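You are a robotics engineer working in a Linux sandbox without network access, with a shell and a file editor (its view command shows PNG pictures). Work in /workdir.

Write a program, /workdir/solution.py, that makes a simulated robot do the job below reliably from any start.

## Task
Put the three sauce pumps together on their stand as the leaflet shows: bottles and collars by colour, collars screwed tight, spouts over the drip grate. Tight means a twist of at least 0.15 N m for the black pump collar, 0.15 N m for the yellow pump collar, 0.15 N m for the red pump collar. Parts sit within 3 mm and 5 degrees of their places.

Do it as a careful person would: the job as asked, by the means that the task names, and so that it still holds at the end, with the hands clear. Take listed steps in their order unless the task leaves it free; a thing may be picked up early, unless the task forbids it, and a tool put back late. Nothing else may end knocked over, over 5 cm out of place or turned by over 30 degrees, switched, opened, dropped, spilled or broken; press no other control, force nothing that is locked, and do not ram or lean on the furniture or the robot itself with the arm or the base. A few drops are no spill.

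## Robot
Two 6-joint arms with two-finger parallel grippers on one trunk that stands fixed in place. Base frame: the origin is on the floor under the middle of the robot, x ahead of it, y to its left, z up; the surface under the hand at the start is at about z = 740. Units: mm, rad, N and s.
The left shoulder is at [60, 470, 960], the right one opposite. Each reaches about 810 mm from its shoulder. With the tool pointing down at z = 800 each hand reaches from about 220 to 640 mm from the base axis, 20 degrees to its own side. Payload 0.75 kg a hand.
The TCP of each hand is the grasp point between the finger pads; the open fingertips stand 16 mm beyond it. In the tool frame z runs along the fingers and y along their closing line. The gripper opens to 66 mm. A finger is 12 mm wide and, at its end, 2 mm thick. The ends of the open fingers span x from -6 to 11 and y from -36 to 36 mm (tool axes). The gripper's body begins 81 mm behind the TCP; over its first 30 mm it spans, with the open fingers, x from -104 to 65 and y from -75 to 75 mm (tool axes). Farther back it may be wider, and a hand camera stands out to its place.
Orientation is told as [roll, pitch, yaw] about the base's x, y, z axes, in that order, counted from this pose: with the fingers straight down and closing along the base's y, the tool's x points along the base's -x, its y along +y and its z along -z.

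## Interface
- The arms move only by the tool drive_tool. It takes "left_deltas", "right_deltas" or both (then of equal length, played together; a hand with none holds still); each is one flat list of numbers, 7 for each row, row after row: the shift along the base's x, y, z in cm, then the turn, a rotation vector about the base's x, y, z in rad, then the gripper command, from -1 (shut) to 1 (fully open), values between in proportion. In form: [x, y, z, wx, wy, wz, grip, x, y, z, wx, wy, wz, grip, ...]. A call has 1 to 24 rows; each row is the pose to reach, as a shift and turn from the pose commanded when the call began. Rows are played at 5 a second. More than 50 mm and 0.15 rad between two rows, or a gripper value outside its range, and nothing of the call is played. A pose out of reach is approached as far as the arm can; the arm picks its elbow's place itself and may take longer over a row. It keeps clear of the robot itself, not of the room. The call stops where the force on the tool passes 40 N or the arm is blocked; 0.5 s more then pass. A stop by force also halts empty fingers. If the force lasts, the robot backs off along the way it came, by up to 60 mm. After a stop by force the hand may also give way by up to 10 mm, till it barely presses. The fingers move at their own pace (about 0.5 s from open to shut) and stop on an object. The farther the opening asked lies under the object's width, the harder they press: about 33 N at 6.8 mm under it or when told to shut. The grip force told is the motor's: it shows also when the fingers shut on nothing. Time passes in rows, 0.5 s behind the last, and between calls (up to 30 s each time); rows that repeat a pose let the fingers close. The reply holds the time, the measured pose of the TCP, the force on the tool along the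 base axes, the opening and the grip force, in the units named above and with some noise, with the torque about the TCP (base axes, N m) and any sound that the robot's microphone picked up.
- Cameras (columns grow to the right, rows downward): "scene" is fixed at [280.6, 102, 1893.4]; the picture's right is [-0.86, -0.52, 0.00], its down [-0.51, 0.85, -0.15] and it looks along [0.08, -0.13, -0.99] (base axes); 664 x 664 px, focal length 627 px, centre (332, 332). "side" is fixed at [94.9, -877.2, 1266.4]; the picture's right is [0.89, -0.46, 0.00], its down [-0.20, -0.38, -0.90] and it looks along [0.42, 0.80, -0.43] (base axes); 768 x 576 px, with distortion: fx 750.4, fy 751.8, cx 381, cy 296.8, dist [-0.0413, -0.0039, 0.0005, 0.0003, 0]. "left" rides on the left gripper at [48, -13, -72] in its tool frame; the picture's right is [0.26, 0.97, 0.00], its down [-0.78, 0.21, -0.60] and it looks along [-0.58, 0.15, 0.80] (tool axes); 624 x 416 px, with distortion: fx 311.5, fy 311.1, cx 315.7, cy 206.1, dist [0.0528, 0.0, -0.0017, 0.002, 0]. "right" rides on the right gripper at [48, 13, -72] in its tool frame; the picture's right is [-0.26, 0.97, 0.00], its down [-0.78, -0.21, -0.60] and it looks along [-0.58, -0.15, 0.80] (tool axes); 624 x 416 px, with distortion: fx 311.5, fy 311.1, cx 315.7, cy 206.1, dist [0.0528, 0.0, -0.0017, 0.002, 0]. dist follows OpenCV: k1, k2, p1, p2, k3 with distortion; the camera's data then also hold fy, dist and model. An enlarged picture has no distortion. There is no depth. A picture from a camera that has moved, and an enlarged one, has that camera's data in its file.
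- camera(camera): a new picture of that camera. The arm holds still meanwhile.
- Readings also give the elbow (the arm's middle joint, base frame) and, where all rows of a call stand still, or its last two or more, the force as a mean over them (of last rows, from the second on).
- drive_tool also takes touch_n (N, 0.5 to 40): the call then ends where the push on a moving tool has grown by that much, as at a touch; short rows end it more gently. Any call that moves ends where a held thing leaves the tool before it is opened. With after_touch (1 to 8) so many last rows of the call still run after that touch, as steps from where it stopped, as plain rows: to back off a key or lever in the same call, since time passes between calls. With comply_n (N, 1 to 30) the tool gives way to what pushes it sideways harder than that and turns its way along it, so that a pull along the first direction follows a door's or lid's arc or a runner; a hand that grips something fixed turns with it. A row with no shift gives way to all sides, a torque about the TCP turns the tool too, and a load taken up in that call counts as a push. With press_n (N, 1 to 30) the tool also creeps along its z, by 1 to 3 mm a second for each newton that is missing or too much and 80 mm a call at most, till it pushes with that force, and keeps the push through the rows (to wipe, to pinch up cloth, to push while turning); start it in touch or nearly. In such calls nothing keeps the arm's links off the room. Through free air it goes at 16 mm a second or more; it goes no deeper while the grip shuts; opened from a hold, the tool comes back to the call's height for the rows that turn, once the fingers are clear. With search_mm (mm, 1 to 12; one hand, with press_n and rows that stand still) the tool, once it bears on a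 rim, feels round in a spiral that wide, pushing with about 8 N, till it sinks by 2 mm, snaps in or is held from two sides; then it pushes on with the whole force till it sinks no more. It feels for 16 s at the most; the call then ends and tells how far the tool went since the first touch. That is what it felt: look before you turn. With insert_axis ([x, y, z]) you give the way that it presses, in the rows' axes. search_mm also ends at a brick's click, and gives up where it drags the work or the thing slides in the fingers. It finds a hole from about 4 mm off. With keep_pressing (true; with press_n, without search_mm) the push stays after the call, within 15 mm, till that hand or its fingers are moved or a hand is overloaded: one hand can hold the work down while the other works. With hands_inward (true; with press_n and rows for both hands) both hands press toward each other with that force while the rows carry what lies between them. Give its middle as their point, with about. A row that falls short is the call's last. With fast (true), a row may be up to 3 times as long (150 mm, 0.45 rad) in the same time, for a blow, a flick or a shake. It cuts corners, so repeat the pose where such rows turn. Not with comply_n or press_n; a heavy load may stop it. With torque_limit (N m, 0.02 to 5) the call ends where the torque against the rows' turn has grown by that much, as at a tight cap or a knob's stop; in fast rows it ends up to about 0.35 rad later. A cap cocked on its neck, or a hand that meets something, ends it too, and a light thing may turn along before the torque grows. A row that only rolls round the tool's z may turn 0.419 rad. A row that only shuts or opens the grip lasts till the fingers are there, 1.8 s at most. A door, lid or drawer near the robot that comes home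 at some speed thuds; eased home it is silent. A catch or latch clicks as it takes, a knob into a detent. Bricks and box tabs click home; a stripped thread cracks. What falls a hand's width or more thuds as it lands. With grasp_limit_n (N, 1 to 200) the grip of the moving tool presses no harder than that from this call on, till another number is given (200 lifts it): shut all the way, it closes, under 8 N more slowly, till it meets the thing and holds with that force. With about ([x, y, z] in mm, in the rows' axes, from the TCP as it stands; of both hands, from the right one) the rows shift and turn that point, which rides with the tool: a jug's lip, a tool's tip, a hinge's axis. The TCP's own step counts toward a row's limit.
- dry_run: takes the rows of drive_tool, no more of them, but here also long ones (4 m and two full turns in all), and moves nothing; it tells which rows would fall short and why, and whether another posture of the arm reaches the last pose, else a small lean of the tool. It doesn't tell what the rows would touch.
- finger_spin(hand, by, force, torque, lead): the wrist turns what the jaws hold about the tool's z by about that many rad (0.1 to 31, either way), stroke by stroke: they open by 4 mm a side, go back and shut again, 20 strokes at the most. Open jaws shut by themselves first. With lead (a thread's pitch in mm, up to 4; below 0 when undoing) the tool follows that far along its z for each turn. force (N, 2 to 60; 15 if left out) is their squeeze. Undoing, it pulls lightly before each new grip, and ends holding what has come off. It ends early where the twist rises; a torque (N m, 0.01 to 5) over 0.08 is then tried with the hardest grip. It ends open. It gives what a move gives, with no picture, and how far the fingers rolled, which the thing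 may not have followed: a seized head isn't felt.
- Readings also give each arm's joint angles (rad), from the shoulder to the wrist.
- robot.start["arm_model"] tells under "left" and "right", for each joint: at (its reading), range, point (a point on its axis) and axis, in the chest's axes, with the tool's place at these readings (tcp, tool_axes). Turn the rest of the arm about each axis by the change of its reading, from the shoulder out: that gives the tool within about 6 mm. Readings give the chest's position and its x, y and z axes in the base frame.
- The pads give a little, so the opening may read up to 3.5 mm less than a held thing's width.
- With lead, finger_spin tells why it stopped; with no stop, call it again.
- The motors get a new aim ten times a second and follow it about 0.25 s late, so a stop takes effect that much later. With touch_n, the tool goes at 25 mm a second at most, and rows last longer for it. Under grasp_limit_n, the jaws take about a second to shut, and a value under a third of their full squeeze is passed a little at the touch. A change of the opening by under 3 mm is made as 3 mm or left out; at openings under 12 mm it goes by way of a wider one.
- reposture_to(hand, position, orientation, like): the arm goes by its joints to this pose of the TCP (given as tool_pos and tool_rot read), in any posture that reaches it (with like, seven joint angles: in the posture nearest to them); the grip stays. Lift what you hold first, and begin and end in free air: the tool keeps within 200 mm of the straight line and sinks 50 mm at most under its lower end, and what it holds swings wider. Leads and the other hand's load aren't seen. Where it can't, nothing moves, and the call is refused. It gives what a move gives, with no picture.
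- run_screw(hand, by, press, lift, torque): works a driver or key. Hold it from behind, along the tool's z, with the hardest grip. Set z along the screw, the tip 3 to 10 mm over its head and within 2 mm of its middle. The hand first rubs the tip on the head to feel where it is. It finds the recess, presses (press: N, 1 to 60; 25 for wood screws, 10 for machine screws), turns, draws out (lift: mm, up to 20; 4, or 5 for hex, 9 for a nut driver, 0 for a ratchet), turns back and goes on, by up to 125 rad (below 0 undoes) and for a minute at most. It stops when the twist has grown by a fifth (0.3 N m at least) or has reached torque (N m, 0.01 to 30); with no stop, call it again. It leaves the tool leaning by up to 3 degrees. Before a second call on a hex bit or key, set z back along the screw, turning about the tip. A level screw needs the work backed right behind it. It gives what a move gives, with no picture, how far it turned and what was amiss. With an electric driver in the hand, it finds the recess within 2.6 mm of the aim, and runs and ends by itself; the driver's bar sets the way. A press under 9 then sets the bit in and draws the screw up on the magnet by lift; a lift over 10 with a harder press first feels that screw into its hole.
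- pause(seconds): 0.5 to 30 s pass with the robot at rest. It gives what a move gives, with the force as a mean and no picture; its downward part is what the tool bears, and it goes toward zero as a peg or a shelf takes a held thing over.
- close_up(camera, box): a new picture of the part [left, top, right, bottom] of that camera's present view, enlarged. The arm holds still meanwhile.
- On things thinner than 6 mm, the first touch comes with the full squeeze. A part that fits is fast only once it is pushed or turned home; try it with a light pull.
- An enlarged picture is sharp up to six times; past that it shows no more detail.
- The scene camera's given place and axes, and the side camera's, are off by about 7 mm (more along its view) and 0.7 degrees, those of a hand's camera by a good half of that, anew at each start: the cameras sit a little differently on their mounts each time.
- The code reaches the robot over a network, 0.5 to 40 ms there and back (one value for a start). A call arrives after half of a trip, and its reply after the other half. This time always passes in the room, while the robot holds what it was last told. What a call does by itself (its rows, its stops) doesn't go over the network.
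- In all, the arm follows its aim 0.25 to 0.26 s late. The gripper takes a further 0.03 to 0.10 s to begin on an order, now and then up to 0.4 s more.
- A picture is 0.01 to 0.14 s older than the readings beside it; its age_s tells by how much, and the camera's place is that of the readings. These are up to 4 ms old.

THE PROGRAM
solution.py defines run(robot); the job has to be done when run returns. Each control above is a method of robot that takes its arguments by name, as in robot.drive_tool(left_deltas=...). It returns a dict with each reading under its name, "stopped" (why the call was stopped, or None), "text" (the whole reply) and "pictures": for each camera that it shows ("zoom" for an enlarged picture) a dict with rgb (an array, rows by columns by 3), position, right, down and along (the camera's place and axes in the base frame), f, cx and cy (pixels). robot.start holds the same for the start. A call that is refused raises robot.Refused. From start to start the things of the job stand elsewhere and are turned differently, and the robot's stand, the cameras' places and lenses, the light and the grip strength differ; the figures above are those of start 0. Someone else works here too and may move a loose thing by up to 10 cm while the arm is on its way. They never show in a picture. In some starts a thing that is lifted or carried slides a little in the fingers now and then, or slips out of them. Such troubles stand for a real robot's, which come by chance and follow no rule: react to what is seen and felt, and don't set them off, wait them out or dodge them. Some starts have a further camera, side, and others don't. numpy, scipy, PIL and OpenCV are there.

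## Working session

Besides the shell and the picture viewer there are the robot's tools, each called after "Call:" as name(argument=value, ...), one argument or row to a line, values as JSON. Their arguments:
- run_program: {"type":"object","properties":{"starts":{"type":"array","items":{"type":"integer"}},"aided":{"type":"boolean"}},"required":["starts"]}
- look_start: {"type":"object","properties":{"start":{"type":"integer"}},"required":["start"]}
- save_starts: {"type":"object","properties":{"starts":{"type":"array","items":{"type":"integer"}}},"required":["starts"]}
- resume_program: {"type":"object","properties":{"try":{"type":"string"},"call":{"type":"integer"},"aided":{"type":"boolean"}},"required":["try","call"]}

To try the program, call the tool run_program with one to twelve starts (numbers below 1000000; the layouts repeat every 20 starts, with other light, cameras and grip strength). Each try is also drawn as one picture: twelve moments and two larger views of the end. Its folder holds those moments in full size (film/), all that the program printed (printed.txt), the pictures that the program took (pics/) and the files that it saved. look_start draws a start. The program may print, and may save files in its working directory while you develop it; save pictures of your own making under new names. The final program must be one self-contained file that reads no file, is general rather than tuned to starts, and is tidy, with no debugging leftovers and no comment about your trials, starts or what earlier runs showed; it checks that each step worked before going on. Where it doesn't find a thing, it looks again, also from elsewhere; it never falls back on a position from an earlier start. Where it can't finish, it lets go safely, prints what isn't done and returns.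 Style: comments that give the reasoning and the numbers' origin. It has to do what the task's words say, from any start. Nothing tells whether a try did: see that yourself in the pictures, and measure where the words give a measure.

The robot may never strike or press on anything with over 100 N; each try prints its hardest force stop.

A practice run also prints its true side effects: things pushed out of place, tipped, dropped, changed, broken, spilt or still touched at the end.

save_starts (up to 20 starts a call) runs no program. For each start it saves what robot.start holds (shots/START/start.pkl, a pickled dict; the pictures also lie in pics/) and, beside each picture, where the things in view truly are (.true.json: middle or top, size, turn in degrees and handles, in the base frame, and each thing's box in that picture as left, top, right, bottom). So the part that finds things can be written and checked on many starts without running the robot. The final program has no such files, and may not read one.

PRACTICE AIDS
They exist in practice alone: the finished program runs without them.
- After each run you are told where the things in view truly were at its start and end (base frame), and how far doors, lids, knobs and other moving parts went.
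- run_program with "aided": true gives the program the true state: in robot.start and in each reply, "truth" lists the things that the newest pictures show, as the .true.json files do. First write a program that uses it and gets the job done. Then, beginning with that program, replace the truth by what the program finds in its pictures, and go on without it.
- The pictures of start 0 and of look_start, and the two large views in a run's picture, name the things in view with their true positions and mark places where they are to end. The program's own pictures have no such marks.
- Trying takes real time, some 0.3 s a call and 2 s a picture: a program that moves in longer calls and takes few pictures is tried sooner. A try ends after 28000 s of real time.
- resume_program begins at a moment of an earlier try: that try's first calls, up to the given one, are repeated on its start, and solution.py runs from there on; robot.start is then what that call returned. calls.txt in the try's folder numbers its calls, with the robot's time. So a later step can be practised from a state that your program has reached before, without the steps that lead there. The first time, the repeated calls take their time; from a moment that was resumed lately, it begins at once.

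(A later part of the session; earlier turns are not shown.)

```bash
cd /workdir; cat src/i_fitting.py src/d_arm.py
```

```text
# ---------------------------------------------------------------------------
# Fitting the parts. The clearances are about half a millimetre, so the held
# part and its opening are seen together by both hands' cameras, from two sides.
# ---------------------------------------------------------------------------

def seated(kind, T, seat):
    """Whether a pose is the seat, as far as pictures tell. Whatever rests on a rim instead stands
    4 mm higher or more. A collar need only lie on its neck, to be screwed down."""
    foot = kind.shape.corners[kind.shape.corners[:, 2] < 3]
    rise = (apply(T, foot) - apply(seat, foot))[:, 2].max()
    aside = norm((apply(T, Z * kind.mouth) - apply(seat, Z * kind.mouth))[:2])
    note("  seated", round(rise, 1), round(aside, 1))
    return aside < 4.5 and -5 < rise < (THREAD + 11 if kind is COLLAR else 3 if kind in (GUTTER, GRATE) else 4)


class Fitter(Handler):
    def hosts(self, kind, pump):
        """What a part goes into; the first is the easier to see."""
        world = self.world
        below = {GUTTER: [], GRATE: [GUTTER], BOTTLE: [], BARREL: [BOTTLE], SPRING: [BOTTLE, BARREL],
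                 COLLAR: [BOTTLE], HEAD: [BOTTLE, COLLAR]}[kind]
        return [world.stand] * (BOTTLE not in below) + [world.fitted(k, pump) for k in below]

    def targets(self, kind, pump):
        """The highest poses in which the part may be let go."""
        poses = shifted(self.world.seat(kind, pump) @ kind.turns(free=kind is HEAD), Z * (kind.mouth - kind.entry))
        if kind is HEAD:
            heads = [(part.shape, part.T) for part in self.world.parts if part.fitted and part.kind is HEAD]
            poses = poses[[clearance([(kind.shape, shifted(T, Z * -10))], heads, 8) >= 8 for T in poses]]
        return poses

    def in_the_way(self, looker, *but):
        """All that may hide something from this hand's camera, except its own fingers."""
        loads = [arm.load for arm in self.arms.values()]
        held = [(arm.load.shape, arm.carried) for arm in self.arms.values() if arm.load and arm.load not in but]
        return self.world.shapes(*loads, *but) + held + self.planner.other(looker).body()[:4]

    def registered(self, looker, hosts, mouth, point, half):
        """A picture, moved along with the arm that took it so that the hosts are where it shows
        them; None if it does not show them. The cameras point up to a degree off; that turn is
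        kept for the next picture from nearly the same posture."""
        picture = looker.picture(point, half)
        q, R = looker.aim
        moved = min(np.abs(looker.q - q).max() / 0.3, 1) ** 0.5
        picture.move(turn_about(mouth, R if moved < 1 else np.eye(3)))
        for host in hosts:
            shape, others, first = host.kind.landmark, self.in_the_way(looker, host), host is hosts[0]
            if first:
                T = fit(shape, host.T, [picture], freedom(0.5 + 2.5 * moved, 0.002 + 0.01 * moved), others)
            else:
                T = polish(shape, host.T, [picture], freedom([0.5, 0.5, 0.2], 0.0005), others, (1.0, 0.7, 0.5, 0.4))
            score, M = picture.agreement(shape, T, others), host.T @ inverse(T)
            note("  register", looker.hand, host.name, round(score, 2), apply(M, mouth) - mouth, rotvec(M[:3, :3]) * 57)
            if first and score < 0.25:
                show("unregistered", [picture], [(shape, T)])
                return None
            if score >= 0.25:
                picture.move(M)
                looker.base = looker.base + apply(M, mouth) - mouth
        looker.base_at_stand = looker.base
        looker.aim = looker.q, picture.T[:3, :3] @ (looker.tool @ looker.mount)[:3, :3].T
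        return picture

    def locate(self, part, guess, lookers, hosts, mouth, point, half, shift, tilt):
        """The part's pose relative to its hosts, as the cameras show it, and how well it fits.
        lookers are arms, each with the posture to look from (None: as it stands)."""
        pictures = []
        for looker, q in sorted(lookers, key=lambda view: view[1] is not None and norm(view[0].q - view[1])):
            if q is not None and np.abs(looker.q - q).max() > 0.1:
                self.planner.travel(looker, q)
            if picture := self.registered(looker, hosts, mouth, point, half):
                pictures.append((looker, picture))
        if not pictures:
            raise Trouble(f"the {hosts[0].name} is not where it was")
        guess = guess()
        for looker, picture in pictures:
            # The gutter's shape is solid, and would hide the grate that lies in it.
            picture.blockers += self.in_the_way(looker, part, *hosts[1:] * (part.kind is GRATE))
        pictures, shape = [picture for _, picture in pictures], part.kind.landmark
        T = untwisted(part.kind, fit(shape, guess, pictures, looseness(part.kind, guess, shift, tilt)), guess)
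        scores = np.array([picture.agreement(shape, T) for picture in pictures])
        note("  locate", part.name, scores, gap(guess, T) * [1, 1, 1, 57, 57, 57])
        show("locate", pictures, [(shape, T)] + [(host.kind.landmark, host.T) for host in hosts])
        return T, scores.max()

    def sight(self, arm, lookers, hosts, seat, slack):
        """Find how the held part stands to the opening that it goes into. If it is not where
        it should be, it may have slid in the fingers, and is sought farther."""
        part = arm.load
        mouth, middle = seat[:3, 3] + Z * part.kind.mouth, apply(arm.carried, part.shape.middle)
        half = max(norm(middle - mouth) / 2 + part.shape.radius * 0.8 + 10, 45) * (1.5 if part.kind is BOTTLE else 1)
        fits = []
        for shift, tilt in (slack, 0.12), (4, 0.15), (7, 0.3):
            fits.append(self.locate(part, lambda: arm.carried, lookers, hosts, mouth, (mouth + middle) / 2, half,
                                    shift, min(shift / part.shape.radius, tilt)))
            T, score = max(fits, key=lambda f: f[1])
            if score > 0.38:
                break
        if score < 0.25:
            raise Trouble(f"the {part.name} is not in the fingers as it was")
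        arm.grasp = inverse(T) @ arm.tool
        note("sight", part.name, "to seat", gap(T, seat) * [1, 1, 1, 57, 57, 57])

    def lookers_for(self, arm, hosts, mouth, marks, distance):
        """Two views of these points, as near to a right angle as can be. The holding hand's own is
        one, if it shows the hosts; under a hand that lies level it does not."""
        observer = self.planner.other(arm)
        lookers, eye = [(arm, None)] * bool(self.registered(arm, hosts, mouth, mouth, 70)), (arm.tool @ arm.mount)[:3, 3]
        for _ in range(2 - len(lookers)):
            q, cost = self.planner.viewpoint(observer, marks, distance, 1.1, unit((mouth - eye) * [1, 1, 0]))
            note("observer", cost)
            if q is not None:
                lookers.append((observer, q))
                eye = (forward(observer.base, q) @ observer.mount)[:3, 3]
        return lookers

    def insert(self, arm, pump):
        world, planner, part = self.world, self.planner, arm.load
        kind, hosts = part.kind, self.hosts(part.kind, pump)
        for each in self.arms.values():
            each.base = each.base_at_stand
        targets = self.targets(kind, pump)
        turns = np.array([angle(T[:3, 0], world.stand.T[:3, 0]) for T in targets])
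        target = planner.best_target(arm, targets, kind.entry + 20, 0.2 * turns * (kind is HEAD))
        if target is None:
            raise Trouble(f"the {part.name} cannot be put in as it is held")
        if target[2, 2] < 0:  # a spring's ends are alike, so the lower one is called its foot
            flip = pose(2 * part.shape.middle, rx(np.pi))
            target, arm.grasp = target @ flip, flip @ arm.grasp
        seat = shifted(target, Z * (kind.entry - kind.mouth))
        over = shifted(seat, Z * kind.mouth)
        planner.travel(arm, posture(arm.base, shifted(over, Z * 20) @ arm.grasp))
        foot = part.shape.corners[part.shape.corners[:, 2] < 3][::3]
        marks = np.vstack([apply(shifted(over, Z * up), foot) for up in (2, 10)])
        lookers = self.lookers_for(arm, hosts, over[:3, 3], marks, 170 + part.shape.radius / 2)
        checkpoint(self, "above", arm=arm.hand, pump=pump, seat=seat, lookers=[(a.hand, q) for a, q in lookers], foot=foot)
        self.put_in(arm, lookers, pump, seat, foot)

    def put_in(self, arm, lookers, pump, seat, foot):
        """Look, close in and go down; a part that lands on the rim is lifted, and it starts over."""
        world, planner, part = self.world, self.planner, arm.load
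        kind, hosts = part.kind, self.hosts(part.kind, pump)
        over = shifted(seat, Z * kind.mouth)

        def lower(goal, **options):
            return arm.close_in(goal @ arm.grasp, apply(inverse(arm.grasp), foot.mean(0)), **options)

        for attempt in range(8):
            self.sight(arm, lookers, hosts, seat, 3 if attempt == 0 else 2)
            miss = gap(arm.carried, shifted(over, Z * 21))
            if norm(miss[:3]) > 5 or norm(miss[3:]) > 0.08:
                arm.straight(shifted(over, Z * 21) @ arm.grasp, pace=0.4)
            lower(shifted(over, Z * (16 if kind in (GUTTER, GRATE) else 12)), stride=4)
            self.sight(arm, lookers, hosts, seat, 1.2)
            if kind in (GUTTER, GRATE):
                self.hook_in(arm, seat, foot)
                break
            # It is let go as low as the fingers can come.
            height = next((h for h in np.arange((THREAD - 1.5) * (kind is COLLAR), kind.mouth - kind.entry) if planner.hand_fits(
                arm, shifted(seat, Z * h) @ arm.grasp, min(arm.width + 8, OPEN), world.shapes(part))), kind.mouth - kind.entry)
            TRACE.clear()
            left = lower(shifted(seat, Z * height), stride=5 if kind is BARREL else 2, touch=kind.mouth - height + 2)
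            note("  down", round(left, 1), [(*(t[:3] + Z * (height - kind.mouth)).round(1).tolist(), round(float(t[-1]))) for t in TRACE])
            # A collar goes over the barrel's flange easily, but mostly lands on the rim of the neck.
            # It is rubbed to and fro till it drops; the bottle's top gives by 3 mm of that.
            for turn in np.arange(6 * (kind is COLLAR)) * np.pi / 2:
                if left > 3:
                    across = rz(turn) @ unit(arm.tool[:3, 1] * [1, 1, 0])
                    arm.nudge(np.zeros(6), then=[across * s for s in (2, 4, 6, 6, 4, 2, 0, -2, -4, -6, -6, -4, -2, 0, 2, 4, 2, 0)])
                    left = lower(shifted(seat, Z * height), stride=1.5, touch=10)
                    note("  rub", round(left, 1), arm.pressing)
            if kind is COLLAR and left <= 3:
                break
            self.sight(arm, lookers, hosts, seat, 1.5)
            depth = kind.mouth - (apply(arm.carried, foot) - apply(seat, foot))[:, 2].mean()
            note("  depth", round(depth, 1), "wanted", kind.mouth - height)
            if depth > kind.entry - 1.7:
                break
            arm.straight(shifted(arm.tool, Z * (22 + max(depth, 0))), pace=0.4)
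        else:
            raise Trouble(f"the {part.name} does not go in")
        checkpoint(self, "in", arm=arm.hand, pump=pump, seat=seat, lookers=[(a.hand, q) for a, q in lookers], foot=foot)
        self.let_go(arm, sweep=kind in (GUTTER, GRATE, COLLAR))
        self.check(part, lookers, pump, seat)

    def hook_in(self, arm, seat, foot):
        """A long part's place is seen well across it but poorly along it. So the end that the
        camera sees goes in first, 4 mm short, and is slid against the end of the opening. A light
        grip lets the part swivel when that end lands, so that it does not bend the wrist aside."""
        kind = arm.load.kind
        ahead = -seat[:3, 0] * np.sign(seat[:3, 0] @ arm.tool[:3, 0])
        across = np.cross(Z, ahead)
        tilted = shifted(turn_about(seat[:3, 3], rotation(across * (kind.mouth + 1.5) / kind.shape.half[0])) @ seat, -4 * ahead)
        arm.close_in(shifted(tilted, Z * (2 * kind.mouth + 3)) @ arm.grasp, stride=1.5)
        note("  hook", gap(arm.carried, tilted) * [1, 1, 1, 57, 57, 57])
        arm.grip(0, grasp_limit_n=5)
        arm.close_in(shifted(tilted, Z * kind.mouth) @ arm.grasp, stride=2, touch=kind.mouth)
        arm.nudge(np.r_[9 * ahead + across * (gap(arm.carried, seat)[:3] @ across), 0, 0, 0], rows=4)
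        note("  slid", gap(arm.carried, seat) * [1, 1, 1, 57, 57, 57], arm.width)

    def check(self, part, lookers, pump, seat):
        """Look whether a part that has been let go is in its seat, or still up where it was."""
        kind, hosts, released = part.kind, self.hosts(part.kind, pump), part.T
        top = apply(seat, part.shape.middle) + Z * part.shape.half[2] * 0.6
        fits = []
        for guess in [shifted(seat, Z * THREAD * (kind is COLLAR))] * (kind is not SPRING) + [released]:
            fits.append(self.locate(part, lambda: guess, lookers, hosts, top, top, max(part.shape.radius + 10, 45),
                                    [1.5, 1.5, 4], 0.15 if kind is COLLAR else min(3 / part.shape.radius, 0.08)))
            T, score = max(fits, key=lambda f: f[1])
            if score > 0.38:
                break
        note("check", part.name, round(score, 2), gap(seat, T) * [1, 1, 1, 57, 57, 57])
        if kind is SPRING and (score < 0.35 or T[2, 3] < seat[2, 3] + 15):  # it has sunk out of these cameras' sight
            T, score = seat, float(self.spring_shows(pump))
        if score < 0.25:
            part.lose()
            raise Trouble(f"the {part.name} has not stayed where it was put")
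        part.loose_at(T)
        if not self.accept(part, pump, seat):
            raise Trouble(f"the {part.name} is not down in its place")

    def accept(self, part, pump, seat):
        """Book a part as fitted, if it is in its seat."""
        if seated(part.kind, part.T, seat):
            part.fitted, part.pump, part.done = True, pump, part.kind not in (COLLAR, HEAD)
            if part.done:
                part.T = min(seat @ part.kind.turns(), key=lambda T: norm(gap(T, part.T)[3:]))
        return part.fitted

    def spring_shows(self, pump):
        """Whether the scene camera sees coils in a barrel's bore, which is otherwise smooth."""
        self.planner.park(*self.arms.values())
        barrel = self.world.fitted(BARREL, pump)
        picture = self.scene.picture(apply(barrel.T, Z * 93), 30)
        flange = Shape([lathe((92.5, 13.5), (93, 13.5))], [ring(93, 6.65)])
        T = fit(flange, barrel.T, [picture], freedom([3, 3, 0.1], 0.001))
        u, v = np.int_(picture.pixels(apply(T, lathe(*[(93, r) for r in np.arange(1, 5.3, 0.4)]))) + 0.5).T
        level = np.log(picture.rgb.mean(2) + 25)
        ridges = cv2.morphologyEx(cv2.GaussianBlur(level, (0, 0), 0.7), cv2.MORPH_TOPHAT, np.ones((7, 7)))[v, u]
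        note("  coils", pump, np.percentile(ridges, [50, 75, 90]), (picture.edges[0][v, u] > 3).mean())
< truncated lines 243-248 >
...ot part.fitted
                 and (kind not in (BOTTLE, COLLAR) or part.tint == pump)]
        if all(part.T is None for part in parts):
            self.look_around(parts[0])
        parts, seat = [part for part in parts if part.T is not None], world.seat(kind, pump)
        # One that has stuck on its way in is in the way of any other.
        parts = [part for part in parts if norm((part.T - seat)[:2, 3]) < 20] or parts
        targets, lift = self.targets(kind, pump), kind.entry + 20
        plans = [planner.plan(part, targets, lift) for part in parts]
        note("plans", [p and (p.arm.hand, round(float(p.cost), 2)) for p in plans])
        part, plan = min(zip(parts, plans), key=lambda pair: pair[1].cost if pair[1] else np.inf)
        picture = self.look_at(part, [plan.arm] if plan else self.arms.values())
        if norm((part.T - seat)[:2, 3]) < 20 and self.accept(part, pump, seat):
            return
        if plan := planner.plan(part, targets, lift):
            self.take(plan, picture)
            self.lift(plan.arm)
        else:
            self.regrasp(part, targets, lift, picture=picture)


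# ---------------------------------------------------------------------------
# Moving an arm
# ---------------------------------------------------------------------------

OPEN = 66.0
TRACE = []


class Arm:
    """One arm. Poses given to it and told by it are true ones: the calibration supplies the
    offsets between the motors' readings and the links, and the place of the hand's camera.
    What error is left is put down to the shoulder's place, and corrected at each close look."""

    def __init__(self, robot, hand):
        self.robot, self.hand = robot, hand
        self.base = self.base_at_stand = SHOULDER[hand]
        self.offsets = np.zeros(6)
        self.read(robot.start)
        self.lag = np.zeros(6)  # command minus reading, joint by joint,
        self.sure = False       # and whether that is known rather than taken to be nothing
        self.way = np.zeros(6)  # the side to which each joint's play is taken up
        self.opening = OPEN     # the opening asked for
        self.load = None        # the thing in the fingers,
        self.grasp = None       # and the tool's pose in its frame
        self.lens = Picture.of(robot.start["pictures"][hand], told_pose(robot.start["pictures"][hand]))
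        self.told_mount = inverse(forward(self.base, self.motors)) @ self.lens.T
        self.mount = self.told_mount
        self.aim = np.zeros(6), np.eye(3)  # a posture, and the turn that its last picture needed

    def read(self, reply):
        """The tool's place is told more finely than the joints, so the two are merged."""
        hand = self.hand
        q = np.array(reply[hand + "_joint angles"], float)[[0, 1, 3, 4, 5, 6]] * MIRROR[hand]
        told = pose(reply[hand + "_tool_pos"], Rotation.from_euler("xyz", reply[hand + "_tool_rot"]).as_matrix() @ DOWN)
        self.motors = self.motors_for(told, q)
        self.width = reply[hand + "_width"]
        self.reply = reply

    def motors_for(self, told, q):
        weight = np.r_[[10.0] * 3, [1000.0] * 3]  # one over the steps of 0.1 mm and 1 mrad
        A = np.vstack([jacobian(q) * weight[:, None], 300 * np.eye(6)])
        b = np.r_[gap(forward(SHOULDER[self.hand], q), told) * weight, np.zeros(6)]
        return q + np.linalg.lstsq(A, b, rcond=None)[0]

    @property
    def q(self):
        return self.motors + self.offsets

    @property
    def tool(self):
        return forward(self.base, self.q)

    @property
    def carried(self):
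        return self.tool @ inverse(self.grasp)

    def body(self, q=None, opening=None):
        """The shapes and poses of the forearm, the gripper and its load."""
        forearm, tool = links(self.base, self.q if q is None else q)
        load = [(self.load.shape, tool @ inverse(self.grasp))] if self.load else []
        return [(ARM_TUBE, forearm), *gripper(tool, self.width if opening is None else opening), *load]

    def play(self, q):
        """By how much the command leads a joint that has moved backward and forward, as measured
        with small steps in many postures. The shoulder's share grows with the reach that it bears."""
        reach = norm(apply(forward(0, q), Z * -100)[:2])
        return np.array([[-3, -5 - 0.081 * reach, -12.5, -2, -4, -2.5], [3, 5.5 - 0.0195 * reach, 0, 2.5, 1, 3]]) / 1000

    def commands(self, path):
        """The motor commands that take the links through these joint vectors. A row that taking
        up the play would make too long (50 mm, 0.15 rad) is split."""
        lag, before, out = self.lag, self.q, [self.motors + self.lag]
        for q in path:
            back, ahead = self.play(q)
            # A step of under 1.5 mrad does not call for all of the play to be taken up.
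            share = np.clip(np.abs(q - before) / 0.0015, 0, 1) ** 2
            lag = lag + share * (np.where(q > before, ahead, back) - lag)
            command, before = q - self.offsets + lag, q
            step = gap(forward(0, out[-1]), forward(0, command))
            out += list(np.linspace(out[-1], command, 2 + int(max(norm(step[:3]) / 47, norm(step[3:]) / 0.14)))[1:])
        return out[1:]

    def rows(self, commands):
        start = forward(0, self.motors + self.lag)
        steps = [gap(start, forward(0, q)) for q in commands]
        return [float(v) for step in steps for v in (*step[:3] / 10, *step[3:], np.clip(2 * self.opening / OPEN - 1, -1, 1))]

    def played(self, reply, last_command=None):
        """Book a call. Where it ended early or led the arm itself, the command rests about where the arm does."""
        self.read(reply)
        if last_command is None or reply["stopped"] or "out of reach" in reply["text"] or np.abs(last_command - self.motors).max() > 0.15:
            self.lag, self.sure = np.zeros(6), False
        else:
            self.lag = last_command - self.motors

    def make_sure(self):
        """Rows count from the command, which no reading tells; a move to a given pose fixes it. In free air only."""
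        if not self.sure:
            command = self.motors + self.lag
            told = forward(SHOULDER[self.hand], command)
            with contextlib.suppress(self.robot.Refused):
                reply = self.robot.reposture_to(hand=self.hand, position=told[:3, 3].tolist(),
                                                orientation=Rotation.from_matrix(told[:3, :3] @ DOWN).as_euler("xyz").tolist(),
                                                like=np.insert(self.motors * MIRROR[self.hand], 2, 0).tolist())
                self.sure = True
                self.played(reply, command)

    def drive(self, commands, opening=None, **options):
        """Play motor commands in calls of up to 24 rows."""
        self.opening = self.opening if opening is None else opening
        for first in range(0, len(commands), 24):
            part = commands[first:first + 24]
            reply = self.robot.drive_tool(**{self.hand + "_deltas": self.rows(part)}, **options)
            self.played(reply, None if "press_n" in options else part[-1])
            if reply["stopped"]:
                raise Trouble(reply["stopped"])

    def spaced(self, corners, pace=1.0):
        """Joint vectors along these corners, spaced for rows: at most 38 mm and 0.11 rad, which
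        leaves room under the limits for the play to be taken up, and with shorter steps at both
        ends so that the soft arm does not swing."""
        dense = [self.q]
        for q in corners:
            dense += list(np.linspace(dense[-1], q, 2 + int(np.abs(q - dense[-1]).max() / 0.1))[1:])
        tools = [forward(0, q) for q in dense]
        length = [0.0]
        for i in range(1, len(dense)):
            step = gap(tools[i - 1], tools[i])
            length.append(length[-1] + 1e-9 + max(norm(step[:3]) / 38, norm(step[3:]) / 0.11,
                                                  np.abs(dense[i] - dense[i - 1]).max() / 0.22) / pace)
        total = length[-1]
        if total < 0.4:
            return [dense[-1]]
        middle = np.linspace(0, total, 1 + int(np.ceil(total)))
        at = np.r_[middle[1] * 0.35, middle[1:-1], total - middle[1] * 0.35, total]
        return list(np.column_stack([np.interp(at, length, column) for column in np.transpose(dense)]))

    def follow(self, corners, pace=1.0, opening=None, **options):
        path = [self.q, *self.spaced(corners, pace)]
        self.way = np.sign(path[-1] - path[-2]) * (np.abs(path[-1] - path[-2]) > 0.001)
        self.drive(self.commands(path[1:]), opening, **options)

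    def line(self, T, start=None):
        """Joint vectors along the straight way to T; None where the arm cannot follow it."""
        q = self.q if start is None else start
        origin = forward(self.base, q)
        step = gap(origin, T)
        count = 1 + int(max(norm(step[:3]) / 15, norm(step[3:]) / 0.1))
        path = []
        for i in range(1, count + 1):
            before, q = q, posture_near(self.base, nudged(origin, step * i / count), q)
            if not workable(q, -0.03) or np.abs(q - before).max() > 0.6:
                return None
            path.append(q)
        return path

    def straight(self, T, pace=1.0, opening=None, **options):
        path = self.line(T)
        if path is None:
            raise Trouble(f"the {self.hand} arm cannot go straight to {np.round(T[:3, 3])}")
        self.follow(path, pace, opening, **options)

    def nudge(self, step, rows=1, then=(), opening=None, **options):
        """Move the command by a small step, and then to these shifts from there, leaving the play
        as it is taken up."""
        command = self.motors + self.lag
        steps = [np.multiply(step, k / rows) for k in range(1, rows + 1)] + [step + np.r_[shift, 0, 0, 0] for shift in then]
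        path = [posture_near(0, nudged(forward(0, command), step), command) for step in steps]
        if np.isnan(path).any():
            raise Trouble(f"the {self.hand} arm is at the end of its reach")
        self.drive(path, opening, **options)

    def rise(self, height):
        """Up by the shoulder alone, which the arm can do even at the end of its reach."""
        self.follow([self.q - np.eye(6)[1] * height / norm((self.tool[:3, 3] - self.base)[:2])], pace=0.4)

    def roll(self, to):
        """Turn the last joint alone, for which a row may be 0.419 rad long."""
        command, by = self.motors + self.lag, to - self.q[5]
        self.drive([command + np.eye(6)[5] * a for a in np.linspace(0, by, 2 + int(abs(by) / 0.4))[1:]])

    @property
    def lead(self):
        """The step from the reading to the command; against something, it is what presses."""
        return gap(forward(0, self.motors), forward(0, self.motors + self.lag))

    @property
    def pressing(self):
        """How far (mm) the command leads the tool beyond the joints' play; each mm presses with about 2 N."""
        return jacobian(self.q)[:3] @ (self.lag - np.clip(self.lag, *self.play(self.q)))

    def inch(self, shift, point, way, stride):
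        """A small step of a point of the tool: this shift, and a stride along the way. Turning
        the shoulder or the elbow back jolts the tool, so the stride is varied to avoid that.
        A joint that must turn back has most of its play taken up first."""
        weight = np.r_[1, 1, 1, 100, 100, 100]
        J = jacobian(self.q, point) * weight[:, None]
        strides = stride * np.array([1, 1.3, 0.7, 1.6, 2])
        steps = (shift + np.outer(strides, np.r_[way, 0, 0, 0])) * weight @ np.linalg.solve(J.T @ J + 10 * np.eye(6), J.T).T
        turnings = (np.sign(steps) != self.way) & (np.abs(steps) * norm(J, axis=0) > 0.2)
        best = (turnings @ [0, 3, 1, 0, 0, 0]).argmin()
        step, turning, (back, ahead) = steps[best], turnings[best], self.play(self.q)
        change = step + turning * 0.85 * (np.where(step > 0, ahead, back) - self.lag)
        self.way = np.where(turning, np.sign(step), self.way)
        rows = 1 + int(norm(J @ change) / 12)
        self.drive(list(self.motors + self.lag + np.linspace(0, 1, rows + 1)[1:, None] * change))

    def close_in(self, T, point=(0, 0, 0), way=-Z, stride=2.5, touch=0.0):
        """Inch along a way till the tool is at T, steering a point of it onto the line that leads there.
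        Each call is carried out to about 0.4 mm, anew every time, so only part of a miss is corrected.
        It ends early where something holds the tool back, and tells how far was left to go. The play
        is uncertain by 4 mm, so that is heeded sooner in the last stretch (touch), where it is expected."""
        for _ in range(60):
            miss = gap(self.tool @ pose(point), T @ pose(point))
            left = miss[:3] @ way
            TRACE.append(np.r_[-miss, self.q, self.lag, self.way, self.pressing @ way])
            if left < 0.7 or self.pressing @ way > (3 if left < touch else 7):
                break
            aside, turn = miss[:3] - left * way, miss[3:] * np.clip(norm(miss[3:]) / 0.015, 0, 0.7)
            self.inch(np.r_[aside * np.clip(norm(aside) / 1.5, 0.5, 0.85), turn], point, way, min(left, stride))
        return left

    def grip(self, opening, **options):
        self.drive([self.motors + self.lag], opening, **options)

    def picture(self, centre=None, half=None):
        """The hand camera's whole view, or an enlargement that shows half (mm) about a point."""
        self.lens.T = self.tool @ self.mount
        shot = self.robot.close_up(camera=self.hand, box=self.lens.box(centre, half))["pictures"]["zoom"]
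        # The arm creeps a little between calls; the picture's own pose tells where it was.
        motors = self.motors_for(told_pose(shot) @ inverse(self.told_mount), self.motors)
        self.lag, self.motors = self.lag + self.motors - motors, motors
        picture = Picture.of(shot, self.tool @ self.mount, fingers(self.tool, self.width))
        picture.motors, picture.hand = motors, self.hand
        return picture


def follow_together(moves):
    """Both arms go through their joint vectors at once; moves maps each arm to its corners."""
    plans = {arm: arm.commands(arm.spaced(corners)) for arm, corners in moves.items()}
    count = max(map(len, plans.values())) + 1
    plans = {arm: plan + plan[-1:] * (count - len(plan)) for arm, plan in plans.items()}
    for first in range(0, count, 24):
        parts = {arm: plan[first:first + 24] for arm, plan in plans.items()}
        reply = next(iter(moves)).robot.drive_tool(**{arm.hand + "_deltas": arm.rows(part) for arm, part in parts.items()})
        for arm, part in parts.items():
            arm.played(reply, part[-1])
        if reply["stopped"]:
            raise Trouble(reply["stopped"])


def parked(hand):
    """Folded and turned outward, where the arm hides nothing on the table from the scene camera."""
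    return np.array([1.3 * SIDE[hand], -0.4, 1.95, 0.0, 1.59, 0.0])
```

```bash
cd /workdir; cat src/h_handling.py src/b_things.py
```

```text
# ---------------------------------------------------------------------------
# Finding, taking and setting down loose things
# ---------------------------------------------------------------------------

def note(*words):
    pass


def show(name, pictures, shapes):
    pass


def checkpoint(job, name, **extra):
    pass


SPIN_REACH = 580.0  # from the shoulder's axis; the kinematics give 595 mm for a hand straight over a neck


def looseness(kind, T, shift, tilt):
    """The spread of a pose. A round thing's turn about its axis does not show."""
    spread = freedom(shift, 0)
    spread[3:, 3:] = T[:3, :3] * tilt * [1, 1, bool(kind.symmetry)]
    return spread


def untwisted(kind, T, like):
    """A round thing's pose, with the turn about its axis taken from another."""
    return T if kind.symmetry else pose(T[:3, 3], frame(T[:3, 2], like[:3, 0]))


class Handler:
    def __init__(self, robot):
        self.robot = robot
        self.arms = {hand: Arm(robot, hand) for hand in SIDE}
        self.scene = SceneCamera(robot)
        self.world = self.planner = None

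    def prepare(self):
        follow_together({arm: [parked(hand)] for hand, arm in self.arms.items()})
        calibration = Calibration(self.scene, self.arms)
        calibration.run()
        self.world = World(self.scene, calibration.leaflet())
        self.planner = Planner(self.world, self.arms)
        follow_together({arm: [parked(hand)] for hand, arm in self.arms.items()})

    def take_stock(self):
        """Find everything. The leaflet leaves the hands' heights open by a few mm; the stand's block settles them."""
        self.survey()
        for arm in self.arms.values():
            self.look_at(self.world.stand, [arm])
            arm.base_at_stand = arm.base

    def survey(self):
        self.planner.park(*self.arms.values())
        self.world.survey(self.scene.tiles(*EVERYWHERE), [arm.load for arm in self.arms.values()])
        note("survey", " ".join(f"{t.name}:{'-' if t.T is None else round(float(t.score), 2)}" for t in self.world.things[1:] if not t.fitted))

    def look_around(self, thing):
        """Seek a thing that the scene camera does not show with the hands' cameras, field by field."""
        world, kind = self.world, thing.kind
        fields = [np.array([x, y, TABLE]) for x in (320, 520, 720) for y in range(-500, 600, 200)]
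        for field in sorted(fields, key=lambda field: norm(field[:2] - thing.zone.mean(0))):
            arm = self.arms["left" if field[1] > 0 else "right"]
            q, _ = self.planner.viewpoint(arm, field + block((-70, 70), (-70, 70), [10]), 280, 0.3)
            if q is not None:
                self.planner.travel(arm, q)
                views = [from_above([picture], field[:2] - 230, field[:2] + 230, scale) for picture in [arm.picture(field, 140)] for scale in (2.0, 1.0)]
                world.find(views, [thing], field[:2] + [[-110], [110]], [*kind.rests, *kind.odd_rests], 0.33)
                note("look around", field, thing.T is not None and (thing.middle, thing.score))
                if thing.T is not None:
                    thing.score = 0.0
                    return
        world.doubted.clear()
        raise Trouble(f"no {thing.name} is in sight")

    def examine(self, arm, thing, guesses, earlier=()):
        """Fit a loose thing to a picture of the hand's camera, together with earlier ones."""
        world, kind, shape = self.world, thing.kind, thing.kind.landmark
        picture = arm.picture(thing.middle, shape.radius + 18)
        others = world.shapes(thing) + self.planner.other(arm).body()
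        shift, fits = 2.0 if earlier else 4.0, []
        # One view tells tilt and height poorly, so standing flat on its support is the
        # favoured explanation; a tilted pose must explain a sixth more of the edges.
        flats = [world.rested(thing, T, self.scene.whole.eye) for guess in guesses if (T := upright(shape, guess)) is not None]
        starts = [(T, 1.0, 0.003, 1.0) for T in flats[:1]] + [(T, 2.0, min(5 / shape.radius, 0.16), 0.85) for T in guesses * (kind is not STAND)]
        for guess, height, tilt, favour in starts:
            spread = freedom([shift, shift, height * (3 if kind is STAND else 1)], [tilt, tilt, min(4 / shape.radius, 0.16)])
            T = fit(shape, guess, [picture], spread, others)
            fits.append((favour * picture.evidence(shape, T, others), T, spread))
        score, T, spread = max(fits, key=lambda f: f[0])
        note("examine", thing.name, len(flats[:1]), np.array([f[0] for f in fits]), gap(thing.T, T) * [1, 1, 1, 57, 57, 57])
        show("examine", [picture], [(shape, T)])
        if score < 0.22:
            world.doubted.append((kind, thing.middle))
            if kind is not STAND:
                thing.lose()
            raise Trouble(f"the {thing.name} is not where it was seen")
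        if earlier:
            T = polish(shape, T, [picture, *earlier], spread, others, doubt=0.8)
            note("  both", gap(thing.T, T) * [1, 1, 1, 57, 57, 57])
        # The hand's frame is tied to the scene camera's here, so that what lies around is
        # where the hand expects it: the thing is put on that camera's line of sight, and at rest.
        there = world.rested(thing, shifted(T, thing.middle - apply(T, thing.shape.middle)), self.scene.whole.eye)
        off = (there - T)[:3, 3] * [1, 1, 1 if kind is STAND else 0.4]
        if thing.score and norm(arm.base + off - SHOULDER[arm.hand]) < 9:
            arm.base, T = arm.base + off, shifted(T, off)
            picture.move(pose(off))
        note("  base", arm.base - SHOULDER[arm.hand])
        thing.T, thing.guesses = levelled(kind, T), [T]
        return picture

    def look_at(self, thing, arms):
        shape = thing.kind.landmark
        marks = apply(thing.T, shape.core[:12])
        slant = (0.6, 0.2, 0.9)[self.world.doubts(thing.kind, thing.middle) % 3]
        views = [(*self.planner.viewpoint(arm, marks, 130 + shape.radius, slant, but=thing), arm) for arm in arms]
        q, _, arm = min(views, key=lambda view: view[1])
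        if q is None:
            raise Trouble(f"no hand can get a close look at the {thing.name}")
        self.planner.travel(arm, q)
        return self.examine(arm, thing, thing.guesses)

    def take(self, plan, picture):
        arm, thing, planner = plan.arm, plan.thing, self.planner
        tool = thing.T @ plan.grasp
        note("take", thing.name, arm.hand, "cost", round(plan.cost, 2), "tool", tool[:3, 3], tool[:3, 2], "grasp", plan.grasp[:3, 3], plan.opening)
        arm.opening = plan.opening
        planner.travel(arm, posture(arm.base, backed(tool, APPROACH)))
        before = thing.T
        self.examine(arm, thing, [before], [picture] * (picture.hand == arm.hand))
        if angle(before[:3, 2], thing.T[:3, 2]) > 0.2:
            raise Trouble(f"the {thing.name} lies otherwise than it seemed")
        thing.T = untwisted(thing.kind, thing.T, before)
        tool = thing.T @ plan.grasp
        arm.straight(backed(tool, 14), pace=0.4)
        arm.close_in(tool, TIP, tool[:3, 2], stride=3)
        note("  miss", gap(arm.tool, tool))
        arm.grip(0)
        note("  width", arm.width, "of", plan.width)
        thing.score = 0.0
        if not plan.width - 4.5 < arm.width < plan.width + 2.5:
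            raise Trouble(f"the fingers shut to {arm.width} mm on the {thing.name}, not to {plan.width}")
        # Closing has drawn the thing into the middle between the fingers.
        aside = (inverse(arm.tool) @ tool)[1, 3]
        arm.load, arm.grasp = thing, inverse(thing.T) @ arm.tool @ pose(Y * aside)

    def lift(self, arm):
        """Straight up, till what the hand holds is clear of what it lay in."""
        around = self.world.shapes(arm.load)
        height = next((h for h in APPROACH + 10 * np.arange(10)
                       if clearance([(arm.load.shape, shifted(arm.carried, Z * h))], around, 6) >= 6), APPROACH)
        if path := arm.line(shifted(arm.tool, Z * height)):
            arm.follow(path, pace=0.4)
        else:
            arm.rise(height)

    def let_go(self, arm, sweep=False):
        """Open where the arm rests, so that it does not spring on, and draw back. In a sweep the
        thing, loose between the fingers, is pushed to both sides, and drops off a rim that it rests on."""
        thing, lead = arm.load, arm.lead
        if norm(lead[:2]) > 5 or lead[2] < -5:
            arm.nudge(np.r_[-lead[:2], max(-lead[2] - 2, 0), 0, 0, 0], rows=2)
        thing.loose_at(arm.carried)
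        arm.load = None
        arm.grip(min(arm.width + (6 if sweep else 10), OPEN), grasp_limit_n=200)
        if sweep:
            across = unit(arm.tool[:3, 1] * [1, 1, 0])
            arm.nudge(np.zeros(6), then=[across * s for s in (3, 6, 6, 3, 0, -3, -6, -6, -3, 0, 1)])
        self.draw_back(arm)

    def draw_back(self, arm):
        if path := arm.line(backed(arm.tool, APPROACH)) or arm.line(backed(arm.tool, 20)):
            arm.follow(path, pace=0.4)

    def set_down(self, arm, target):
        """It may roll or tip over once it is let go, so it is found anew."""
        part = arm.load
        self.planner.travel(arm, posture(arm.base, shifted(target, Z * APPROACH) @ arm.grasp))
        arm.straight(shifted(target, Z * 10) @ arm.grasp, pace=0.4)
        arm.close_in(shifted(target, Z * -4) @ arm.grasp, stride=3, touch=6)
        self.let_go(arm)
        part.lose()
        self.survey()

    def put_aside(self, arm):
        """Set the load down on the table: flat if the hand can, else as it is held."""
        part = arm.load
        part.T = arm.carried
        for rests in part.kind.rests[:part.kind.flat], [part.T[2, :3]]:
            stops = self.planner.stops(part, rests)
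            target = self.planner.best_target(arm, stops, APPROACH, norm(stops[:, :3, 3] - part.middle, axis=1) / 1000)
            if target is not None:
                return self.set_down(arm, target)
        raise Trouble(f"the {part.name} cannot be set down as it is held")

    def regrasp(self, part, targets, lift, keep_out=(), picture=None):
        picture = picture or self.look_at(part, self.arms.values())
        plan = self.planner.plan_by_table(part, targets, lift, keep_out)
        if plan is None:
            raise Trouble(f"no hand can take the {part.name} as it lies")
        self.take(plan, picture)
        self.lift(plan.arm)
        self.set_down(plan.arm, plan.target)

    # -- the stand -----------------------------------------------------------

    def reach_to_necks(self, T):
        necks = apply(T, [(*at, 0) for at in POCKETS.values()])
        return np.min([norm((necks - arm.base)[:, :2], axis=1) for arm in self.arms.values()], 0).max()

    def corridor(self, T):
        start = self.world.stand.T
        return [(STAND.shape, nudged(start, gap(start, T) * share)) for share in np.linspace(0.2, 1, 5)]

    def stand_place(self):
        """Where to draw the stand, and the parts that lie in its way. Each neck must come under a
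        hand that points straight down, for only so can a collar be spun. The nearer, the less
        turned and the easier to reach, the better."""
        world, places, options = self.world, [], []
        for dx, dy, turn in itertools.product(np.arange(0, -200, -10), np.arange(-90, 91, 10), (0, -0.1, 0.1, -0.2, 0.2)):
            T = nudged(world.stand.T, [dx, dy, 0, 0, 0, turn])
            reach, overhang = self.reach_to_necks(T), -apply(inverse(world.front) @ T, STAND.shape.corners)[:, 0].min()
            if reach < SPIN_REACH - 8 and overhang < 10:
                places.append((np.hypot(dx, dy) / 100 + 3 * abs(turn) + max(reach - 555, 0) / 25, T))
        for cost, T in sorted(places, key=lambda place: place[0]):
            if len(options) < 60 and clearance([(STAND.shape, shifted(T, Z))], world.shapes(world.stand, *world.parts), 8, 0) >= 8:
                blockers = [part for part in world.parts if part.T is not None and not part.fitted
                            and clearance([(part.shape, part.T)], self.corridor(T), 12, 0) < 12]
                options.append((cost + 1.5 * len(blockers), T, blockers))
        if not options:
            raise Trouble("there is no room for the stand within the hands' reach")
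        return min(options, key=lambda option: option[0])[1:]

    def place_stand(self):
        """The stand is too heavy to lift, but slides when it is drawn by a wall between its pockets."""
        world, stand = self.world, self.world.stand
        if self.reach_to_necks(stand.T) < SPIN_REACH:
            return
        T, blockers = self.stand_place()
        note("stand to", T[:3, 3], gap(stand.T, T), self.reach_to_necks(T), [b.name for b in blockers])
        for part in blockers:
            if part.T is not None:
                self.regrasp(part, None, 0, self.corridor(T))
        plan = self.planner.plan(stand, T[None])
        if plan is None:
            raise Trouble("no hand can draw the stand nearer")
        picture = self.look_at(stand, [plan.arm])
        self.take(plan, picture)
        arm = plan.arm
        goal = pose([*T[:2, 3], arm.carried[2, 3]], T[:3, :3]) @ arm.grasp
        arm.straight(goal, pace=0.3)
        for _ in range(3):  # the soft arm stays behind its command by what it takes to draw the stand
            if norm(gap(arm.tool, goal)[:2]) > 4:
                arm.nudge(gap(arm.tool, goal) * [1, 1, 0, 0, 0, 0.5], rows=3)
        note("  drawn", gap(arm.tool, goal))
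        self.let_go(arm)
        stand.lose()
        self.survey()
        note("stand at", stand.T[:3, 3], heading(stand.T[:3, 0]), self.reach_to_necks(stand.T))
        if self.reach_to_necks(stand.T) > SPIN_REACH:
            raise Trouble("the stand has not come near enough")


# ---------------------------------------------------------------------------
# The things of the job, with the sizes measured in enlarged pictures of them.
# Each has its origin under its middle, and z up as it stands when fitted.
# ---------------------------------------------------------------------------

ROUND = [rz(a) @ Y for a in np.arange(36) * np.pi / 18]  # closing lines across something round


class Kind:
    """symmetry is how often the shape repeats in a turn about z (0: it is round).
    A rest is a direction of the thing that may point up as it lies about; odd rests are rarer.
    The first rests, flat in number, are those on the bare table.
    A grip is a point, the closing lines through it, the width there, how far the fingertips
    go beyond the point, and a cost.
    seat is the height of the fitted thing over the table, mouth how far above that it meets
    the opening that it goes into, and entry how deep it must be in before it is let go.
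    The landmark is the part of the shape whose edges are trusted in a close look."""

    def __init__(self, name, shape, symmetry, rests, odd_rests=(), grips=(), flat=1, seat=0.0, mouth=0.0, entry=0.0, landmark=None):
        self.name, self.shape, self.symmetry, self.rests, self.odd_rests = name, shape, symmetry, rests, odd_rests
        self.landmark = landmark or shape
        self.grips, self.flat, self.seat, self.mouth, self.entry = grips, flat, seat, mouth, entry

    def grasps(self):
        """The tool's poses in the thing's frame, pointed in steps of 10 degrees about each closing
        line, and for each of them the width and the cost. Those are left out in which the
        hand would meet another part of the thing first."""
        poses, numbers, own = [], [], [(self.shape, np.eye(4))] * (self is not STAND)
        for point, lines, width, depth, cost in self.grips:
            for a in np.arange(36) * np.pi / 18:
                for y in lines:
                    R = frame(y, Z if abs(y[2]) < 0.9 else Y)[:, [1, 2, 0]] @ ry(a)
                    T = pose(point + R @ (Z * depth - TIP), R)
                    if self.symmetry or y is lines[0]:
                        free = clearance(gripper(T, width + 1), own, 0, -np.inf) >= 0
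                    if free:
                        poses.append(T)
                        numbers.append((width, cost))
        return np.array(poses), *np.transpose(numbers)

    def turns(self, free=False):
        """The turns about z that leave it as it is; if free, any."""
        count = 18 if free or not self.symmetry else self.symmetry
        turns = np.array([pose(R=rz(2 * np.pi * k / count)) for k in range(count)])
        if self.shape.wire:  # a spring may also go in end for end
            return np.vstack([turns, turns @ pose(2 * self.shape.middle, rx(np.pi))])
        return turns


def leaning(*degrees):
    return [ry(rad(d)) @ Z for d in degrees]


POCKETS = {"black": (-85, 28.5), "yellow": (0, 28.5), "red": (85, 28.5)}  # as on the leaflet and the labels
PLATE, BLOCK_TOP, GUTTER_Y, NECK_TOP = 6.0, 34.0, -43.5, 108.0
PITCH, THREAD = 3.0, 6.0  # a collar laid on its neck goes down 6 mm in two turns

# The plate and the gutter's frame are bright metal, whose highlights shift their edges.
_block = slab(PLATE, BLOCK_TOP, (128, 37), 5, (0, 28.5))
_pockets = [ring(BLOCK_TOP, 4.7, (28, 28), at) for at in POCKETS.values()]
STAND = Kind("stand", Shape([block((-130, 130), (-67, 67), (0, PLATE)), _block], _pockets + [ring(10, 0.1, (113, 20), (0, GUTTER_Y))]),
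             1, [Z], grips=[((x, 28.5, 24), [X, -X], 29, 4, 0) for x in (-42.5, 42.5)], landmark=Shape([_block], _pockets))

GUTTER = Kind("gutter", Shape([np.vstack([ring(0, 2, (110.1, 17.1)), slab(1, 16, (111, 18), 3), ring(17, 2, (110.1, 17.1))])],
                              [ring(17, 1.5, (108.4, 15.4))], blur=0.4), 2, [Z], [Y],
              [((0, 0, 13), [Y, -Y], 36, 3.5, 0), ((0, 0, 8.5), [Z, -Z], 17, 2, 1)], seat=PLATE, mouth=4, entry=3.5)

GRATE = Kind("grate", Shape([slab(0, 3, (107, 14), 3), slab(3, 21, (12, 4), 1.2)],
                            [ring(3, 6, at=(28 * k, 0)) for k in (-3, -2, -1, 1, 2, 3)]), 2, [Z], [(0, 0.87, -0.5)],
             [((0, 0, 13), [Y, -Y], 8, 5, 0)], seat=PLATE + 12, mouth=5, entry=3)

BOTTLE = Kind("bottle", Shape(
    [np.vstack([ring(0, 6.5, (25, 25)), slab(2.5, 81.5, (27.5, 27.5), 8), ring(84.5, 8, (22, 22))]),
     lathe((82, 14.5), (102, 14.5))], [ring(102, 10.75)]), 4, [Z, X],
    [rz(a) @ up for up in leaning(10) for a in np.arange(8) * np.pi / 4] + leaning(84, 96),
    [((0, 0, 68), [X, Y, -X, -Y], 55, 6, 0), ((0, 0, 94), ROUND, 29, 5, 0.6)], flat=2, seat=PLATE, mouth=28, entry=26)

BARREL = Kind("barrel", Shape([lathe((0, 4), (50, 4)), lathe((50, 4), (56, 10), (90, 10)), lathe((90, 13.5), (93, 13.5))],
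                              [ring(93, 6.65)]), 0, leaning(86, 0, 55, 120), leaning(25, 40, 70, 103, 135, 150, 180),
              [((0, 0, z), ROUND, 20, 4.5, (76 - z) / 30) for z in (66, 71, 76)] + [((0, 0, 91.5), ROUND, 27, 7, 0.5)],
              seat=NECK_TOP - 90, mouth=90, entry=55)

_turns = np.linspace(0, 7 * 2 * np.pi, 170)
SPRING = Kind("spring", Shape([lathe((0, 6), (22, 6))], coil=(
    np.column_stack([5.4 * np.cos(_turns), 5.4 * np.sin(_turns), np.linspace(0.6, 21.4, len(_turns))]), 0.6)), 0, [Z, X],
    leaning(45), [((0, 0, z), ROUND, 12, depth, cost) for z in (5.5, 16.5) for depth, cost in ((3.5, 0), (1, 0.4))],
    flat=2, seat=NECK_TOP + 3 - 33, mouth=33, entry=5,
    landmark=Shape([lathe((0, 5.4), (0.6, 6), (21.4, 6), (22, 5.4))], [ring(0, 4.7), ring(22, 4.7)], blur=0.3))

COLLAR = Kind("collar", Shape([lathe((0, 18.6), (17, 18.6)), lathe((17, 9.7), (24, 9.7))],
                              [ring(24, 6.5), ring(0, 15)]), 0, [Z], [X, -Z, *leaning(15)],
              [((0, 0, 10), ROUND, 37.2, 5, 0)], seat=NECK_TOP + 3 - 14, mouth=14, entry=3)

# The spout points along -y, as it does on the stand.
_stem, _cap = lathe((0, 4.8), (1.2, 6), (45.3, 6)), lathe((45.3, 11.8), (46.5, 13), (58.8, 13), (60, 11.8))
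_spout = [rod((0, -10, 52.3), (0, -62, 52.3), 3.4), rod((0, -62, 52.3), (0, -69.4, 43.4), 3.4)]
CAP, SPOUT = Shape([_cap], blur=0.25), Shape(_spout, blur=0.25)
HEAD = Kind("head", Shape([_stem, _cap, *_spout], blur=0.25), 1, [(1, 0.15, 0.15), (-1, 0.15, 0.15), Z],
            [d for d in itertools.product((-1, 0, 1), repeat=3) if any(d)],
            [((0, 0, 53), [rz(rad(a)) @ x for a in (0, -15, 15, -30, 30) for x in (X, -X)], 26, 5, 0)]
            + [((0, 0, z), ROUND, 12, 3.5, 0.3 + (34 - z) / 30) for z in (22, 26, 30, 34)]
            + [((0, y, 52.3), [rx(np.pi / 2) @ line for line in ROUND], 6.8, 3, 0.9) for y in (-28, -42)],
            flat=2, seat=SPRING.seat + 22, mouth=21, entry=6)

BOARD = Kind("board", Shape([slab(0, 8, (160, 135), 14.5)]), 2, [Z])

_rails = ((90, 15, 38, 4.3), (20, 15, 30, 6.4), (-109, 12.5, 12, 6.4))  # x, half width, top, holes' radius
RACK = Kind("rack", Shape(
    [slab(0, 8, (160, 135), 14.5)] + [block((x - w, x + w), (-119, 119), (8, top)) for x, w, top, _ in _rails],
    [ring(top, r, at=(x, y)) for x, _, top, r in _rails for y in (-85, 0, 85)]), 1, [Z])

# An A3 sheet that leans back at 60 degrees on a prop; the origin is the middle of its foot.
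LEAFLET = Kind("leaflet", Shape([np.vstack([block((0, 220), (-220, 220), [0]), block([149], (-220, 220), [257])])]), 1, [Z])
```

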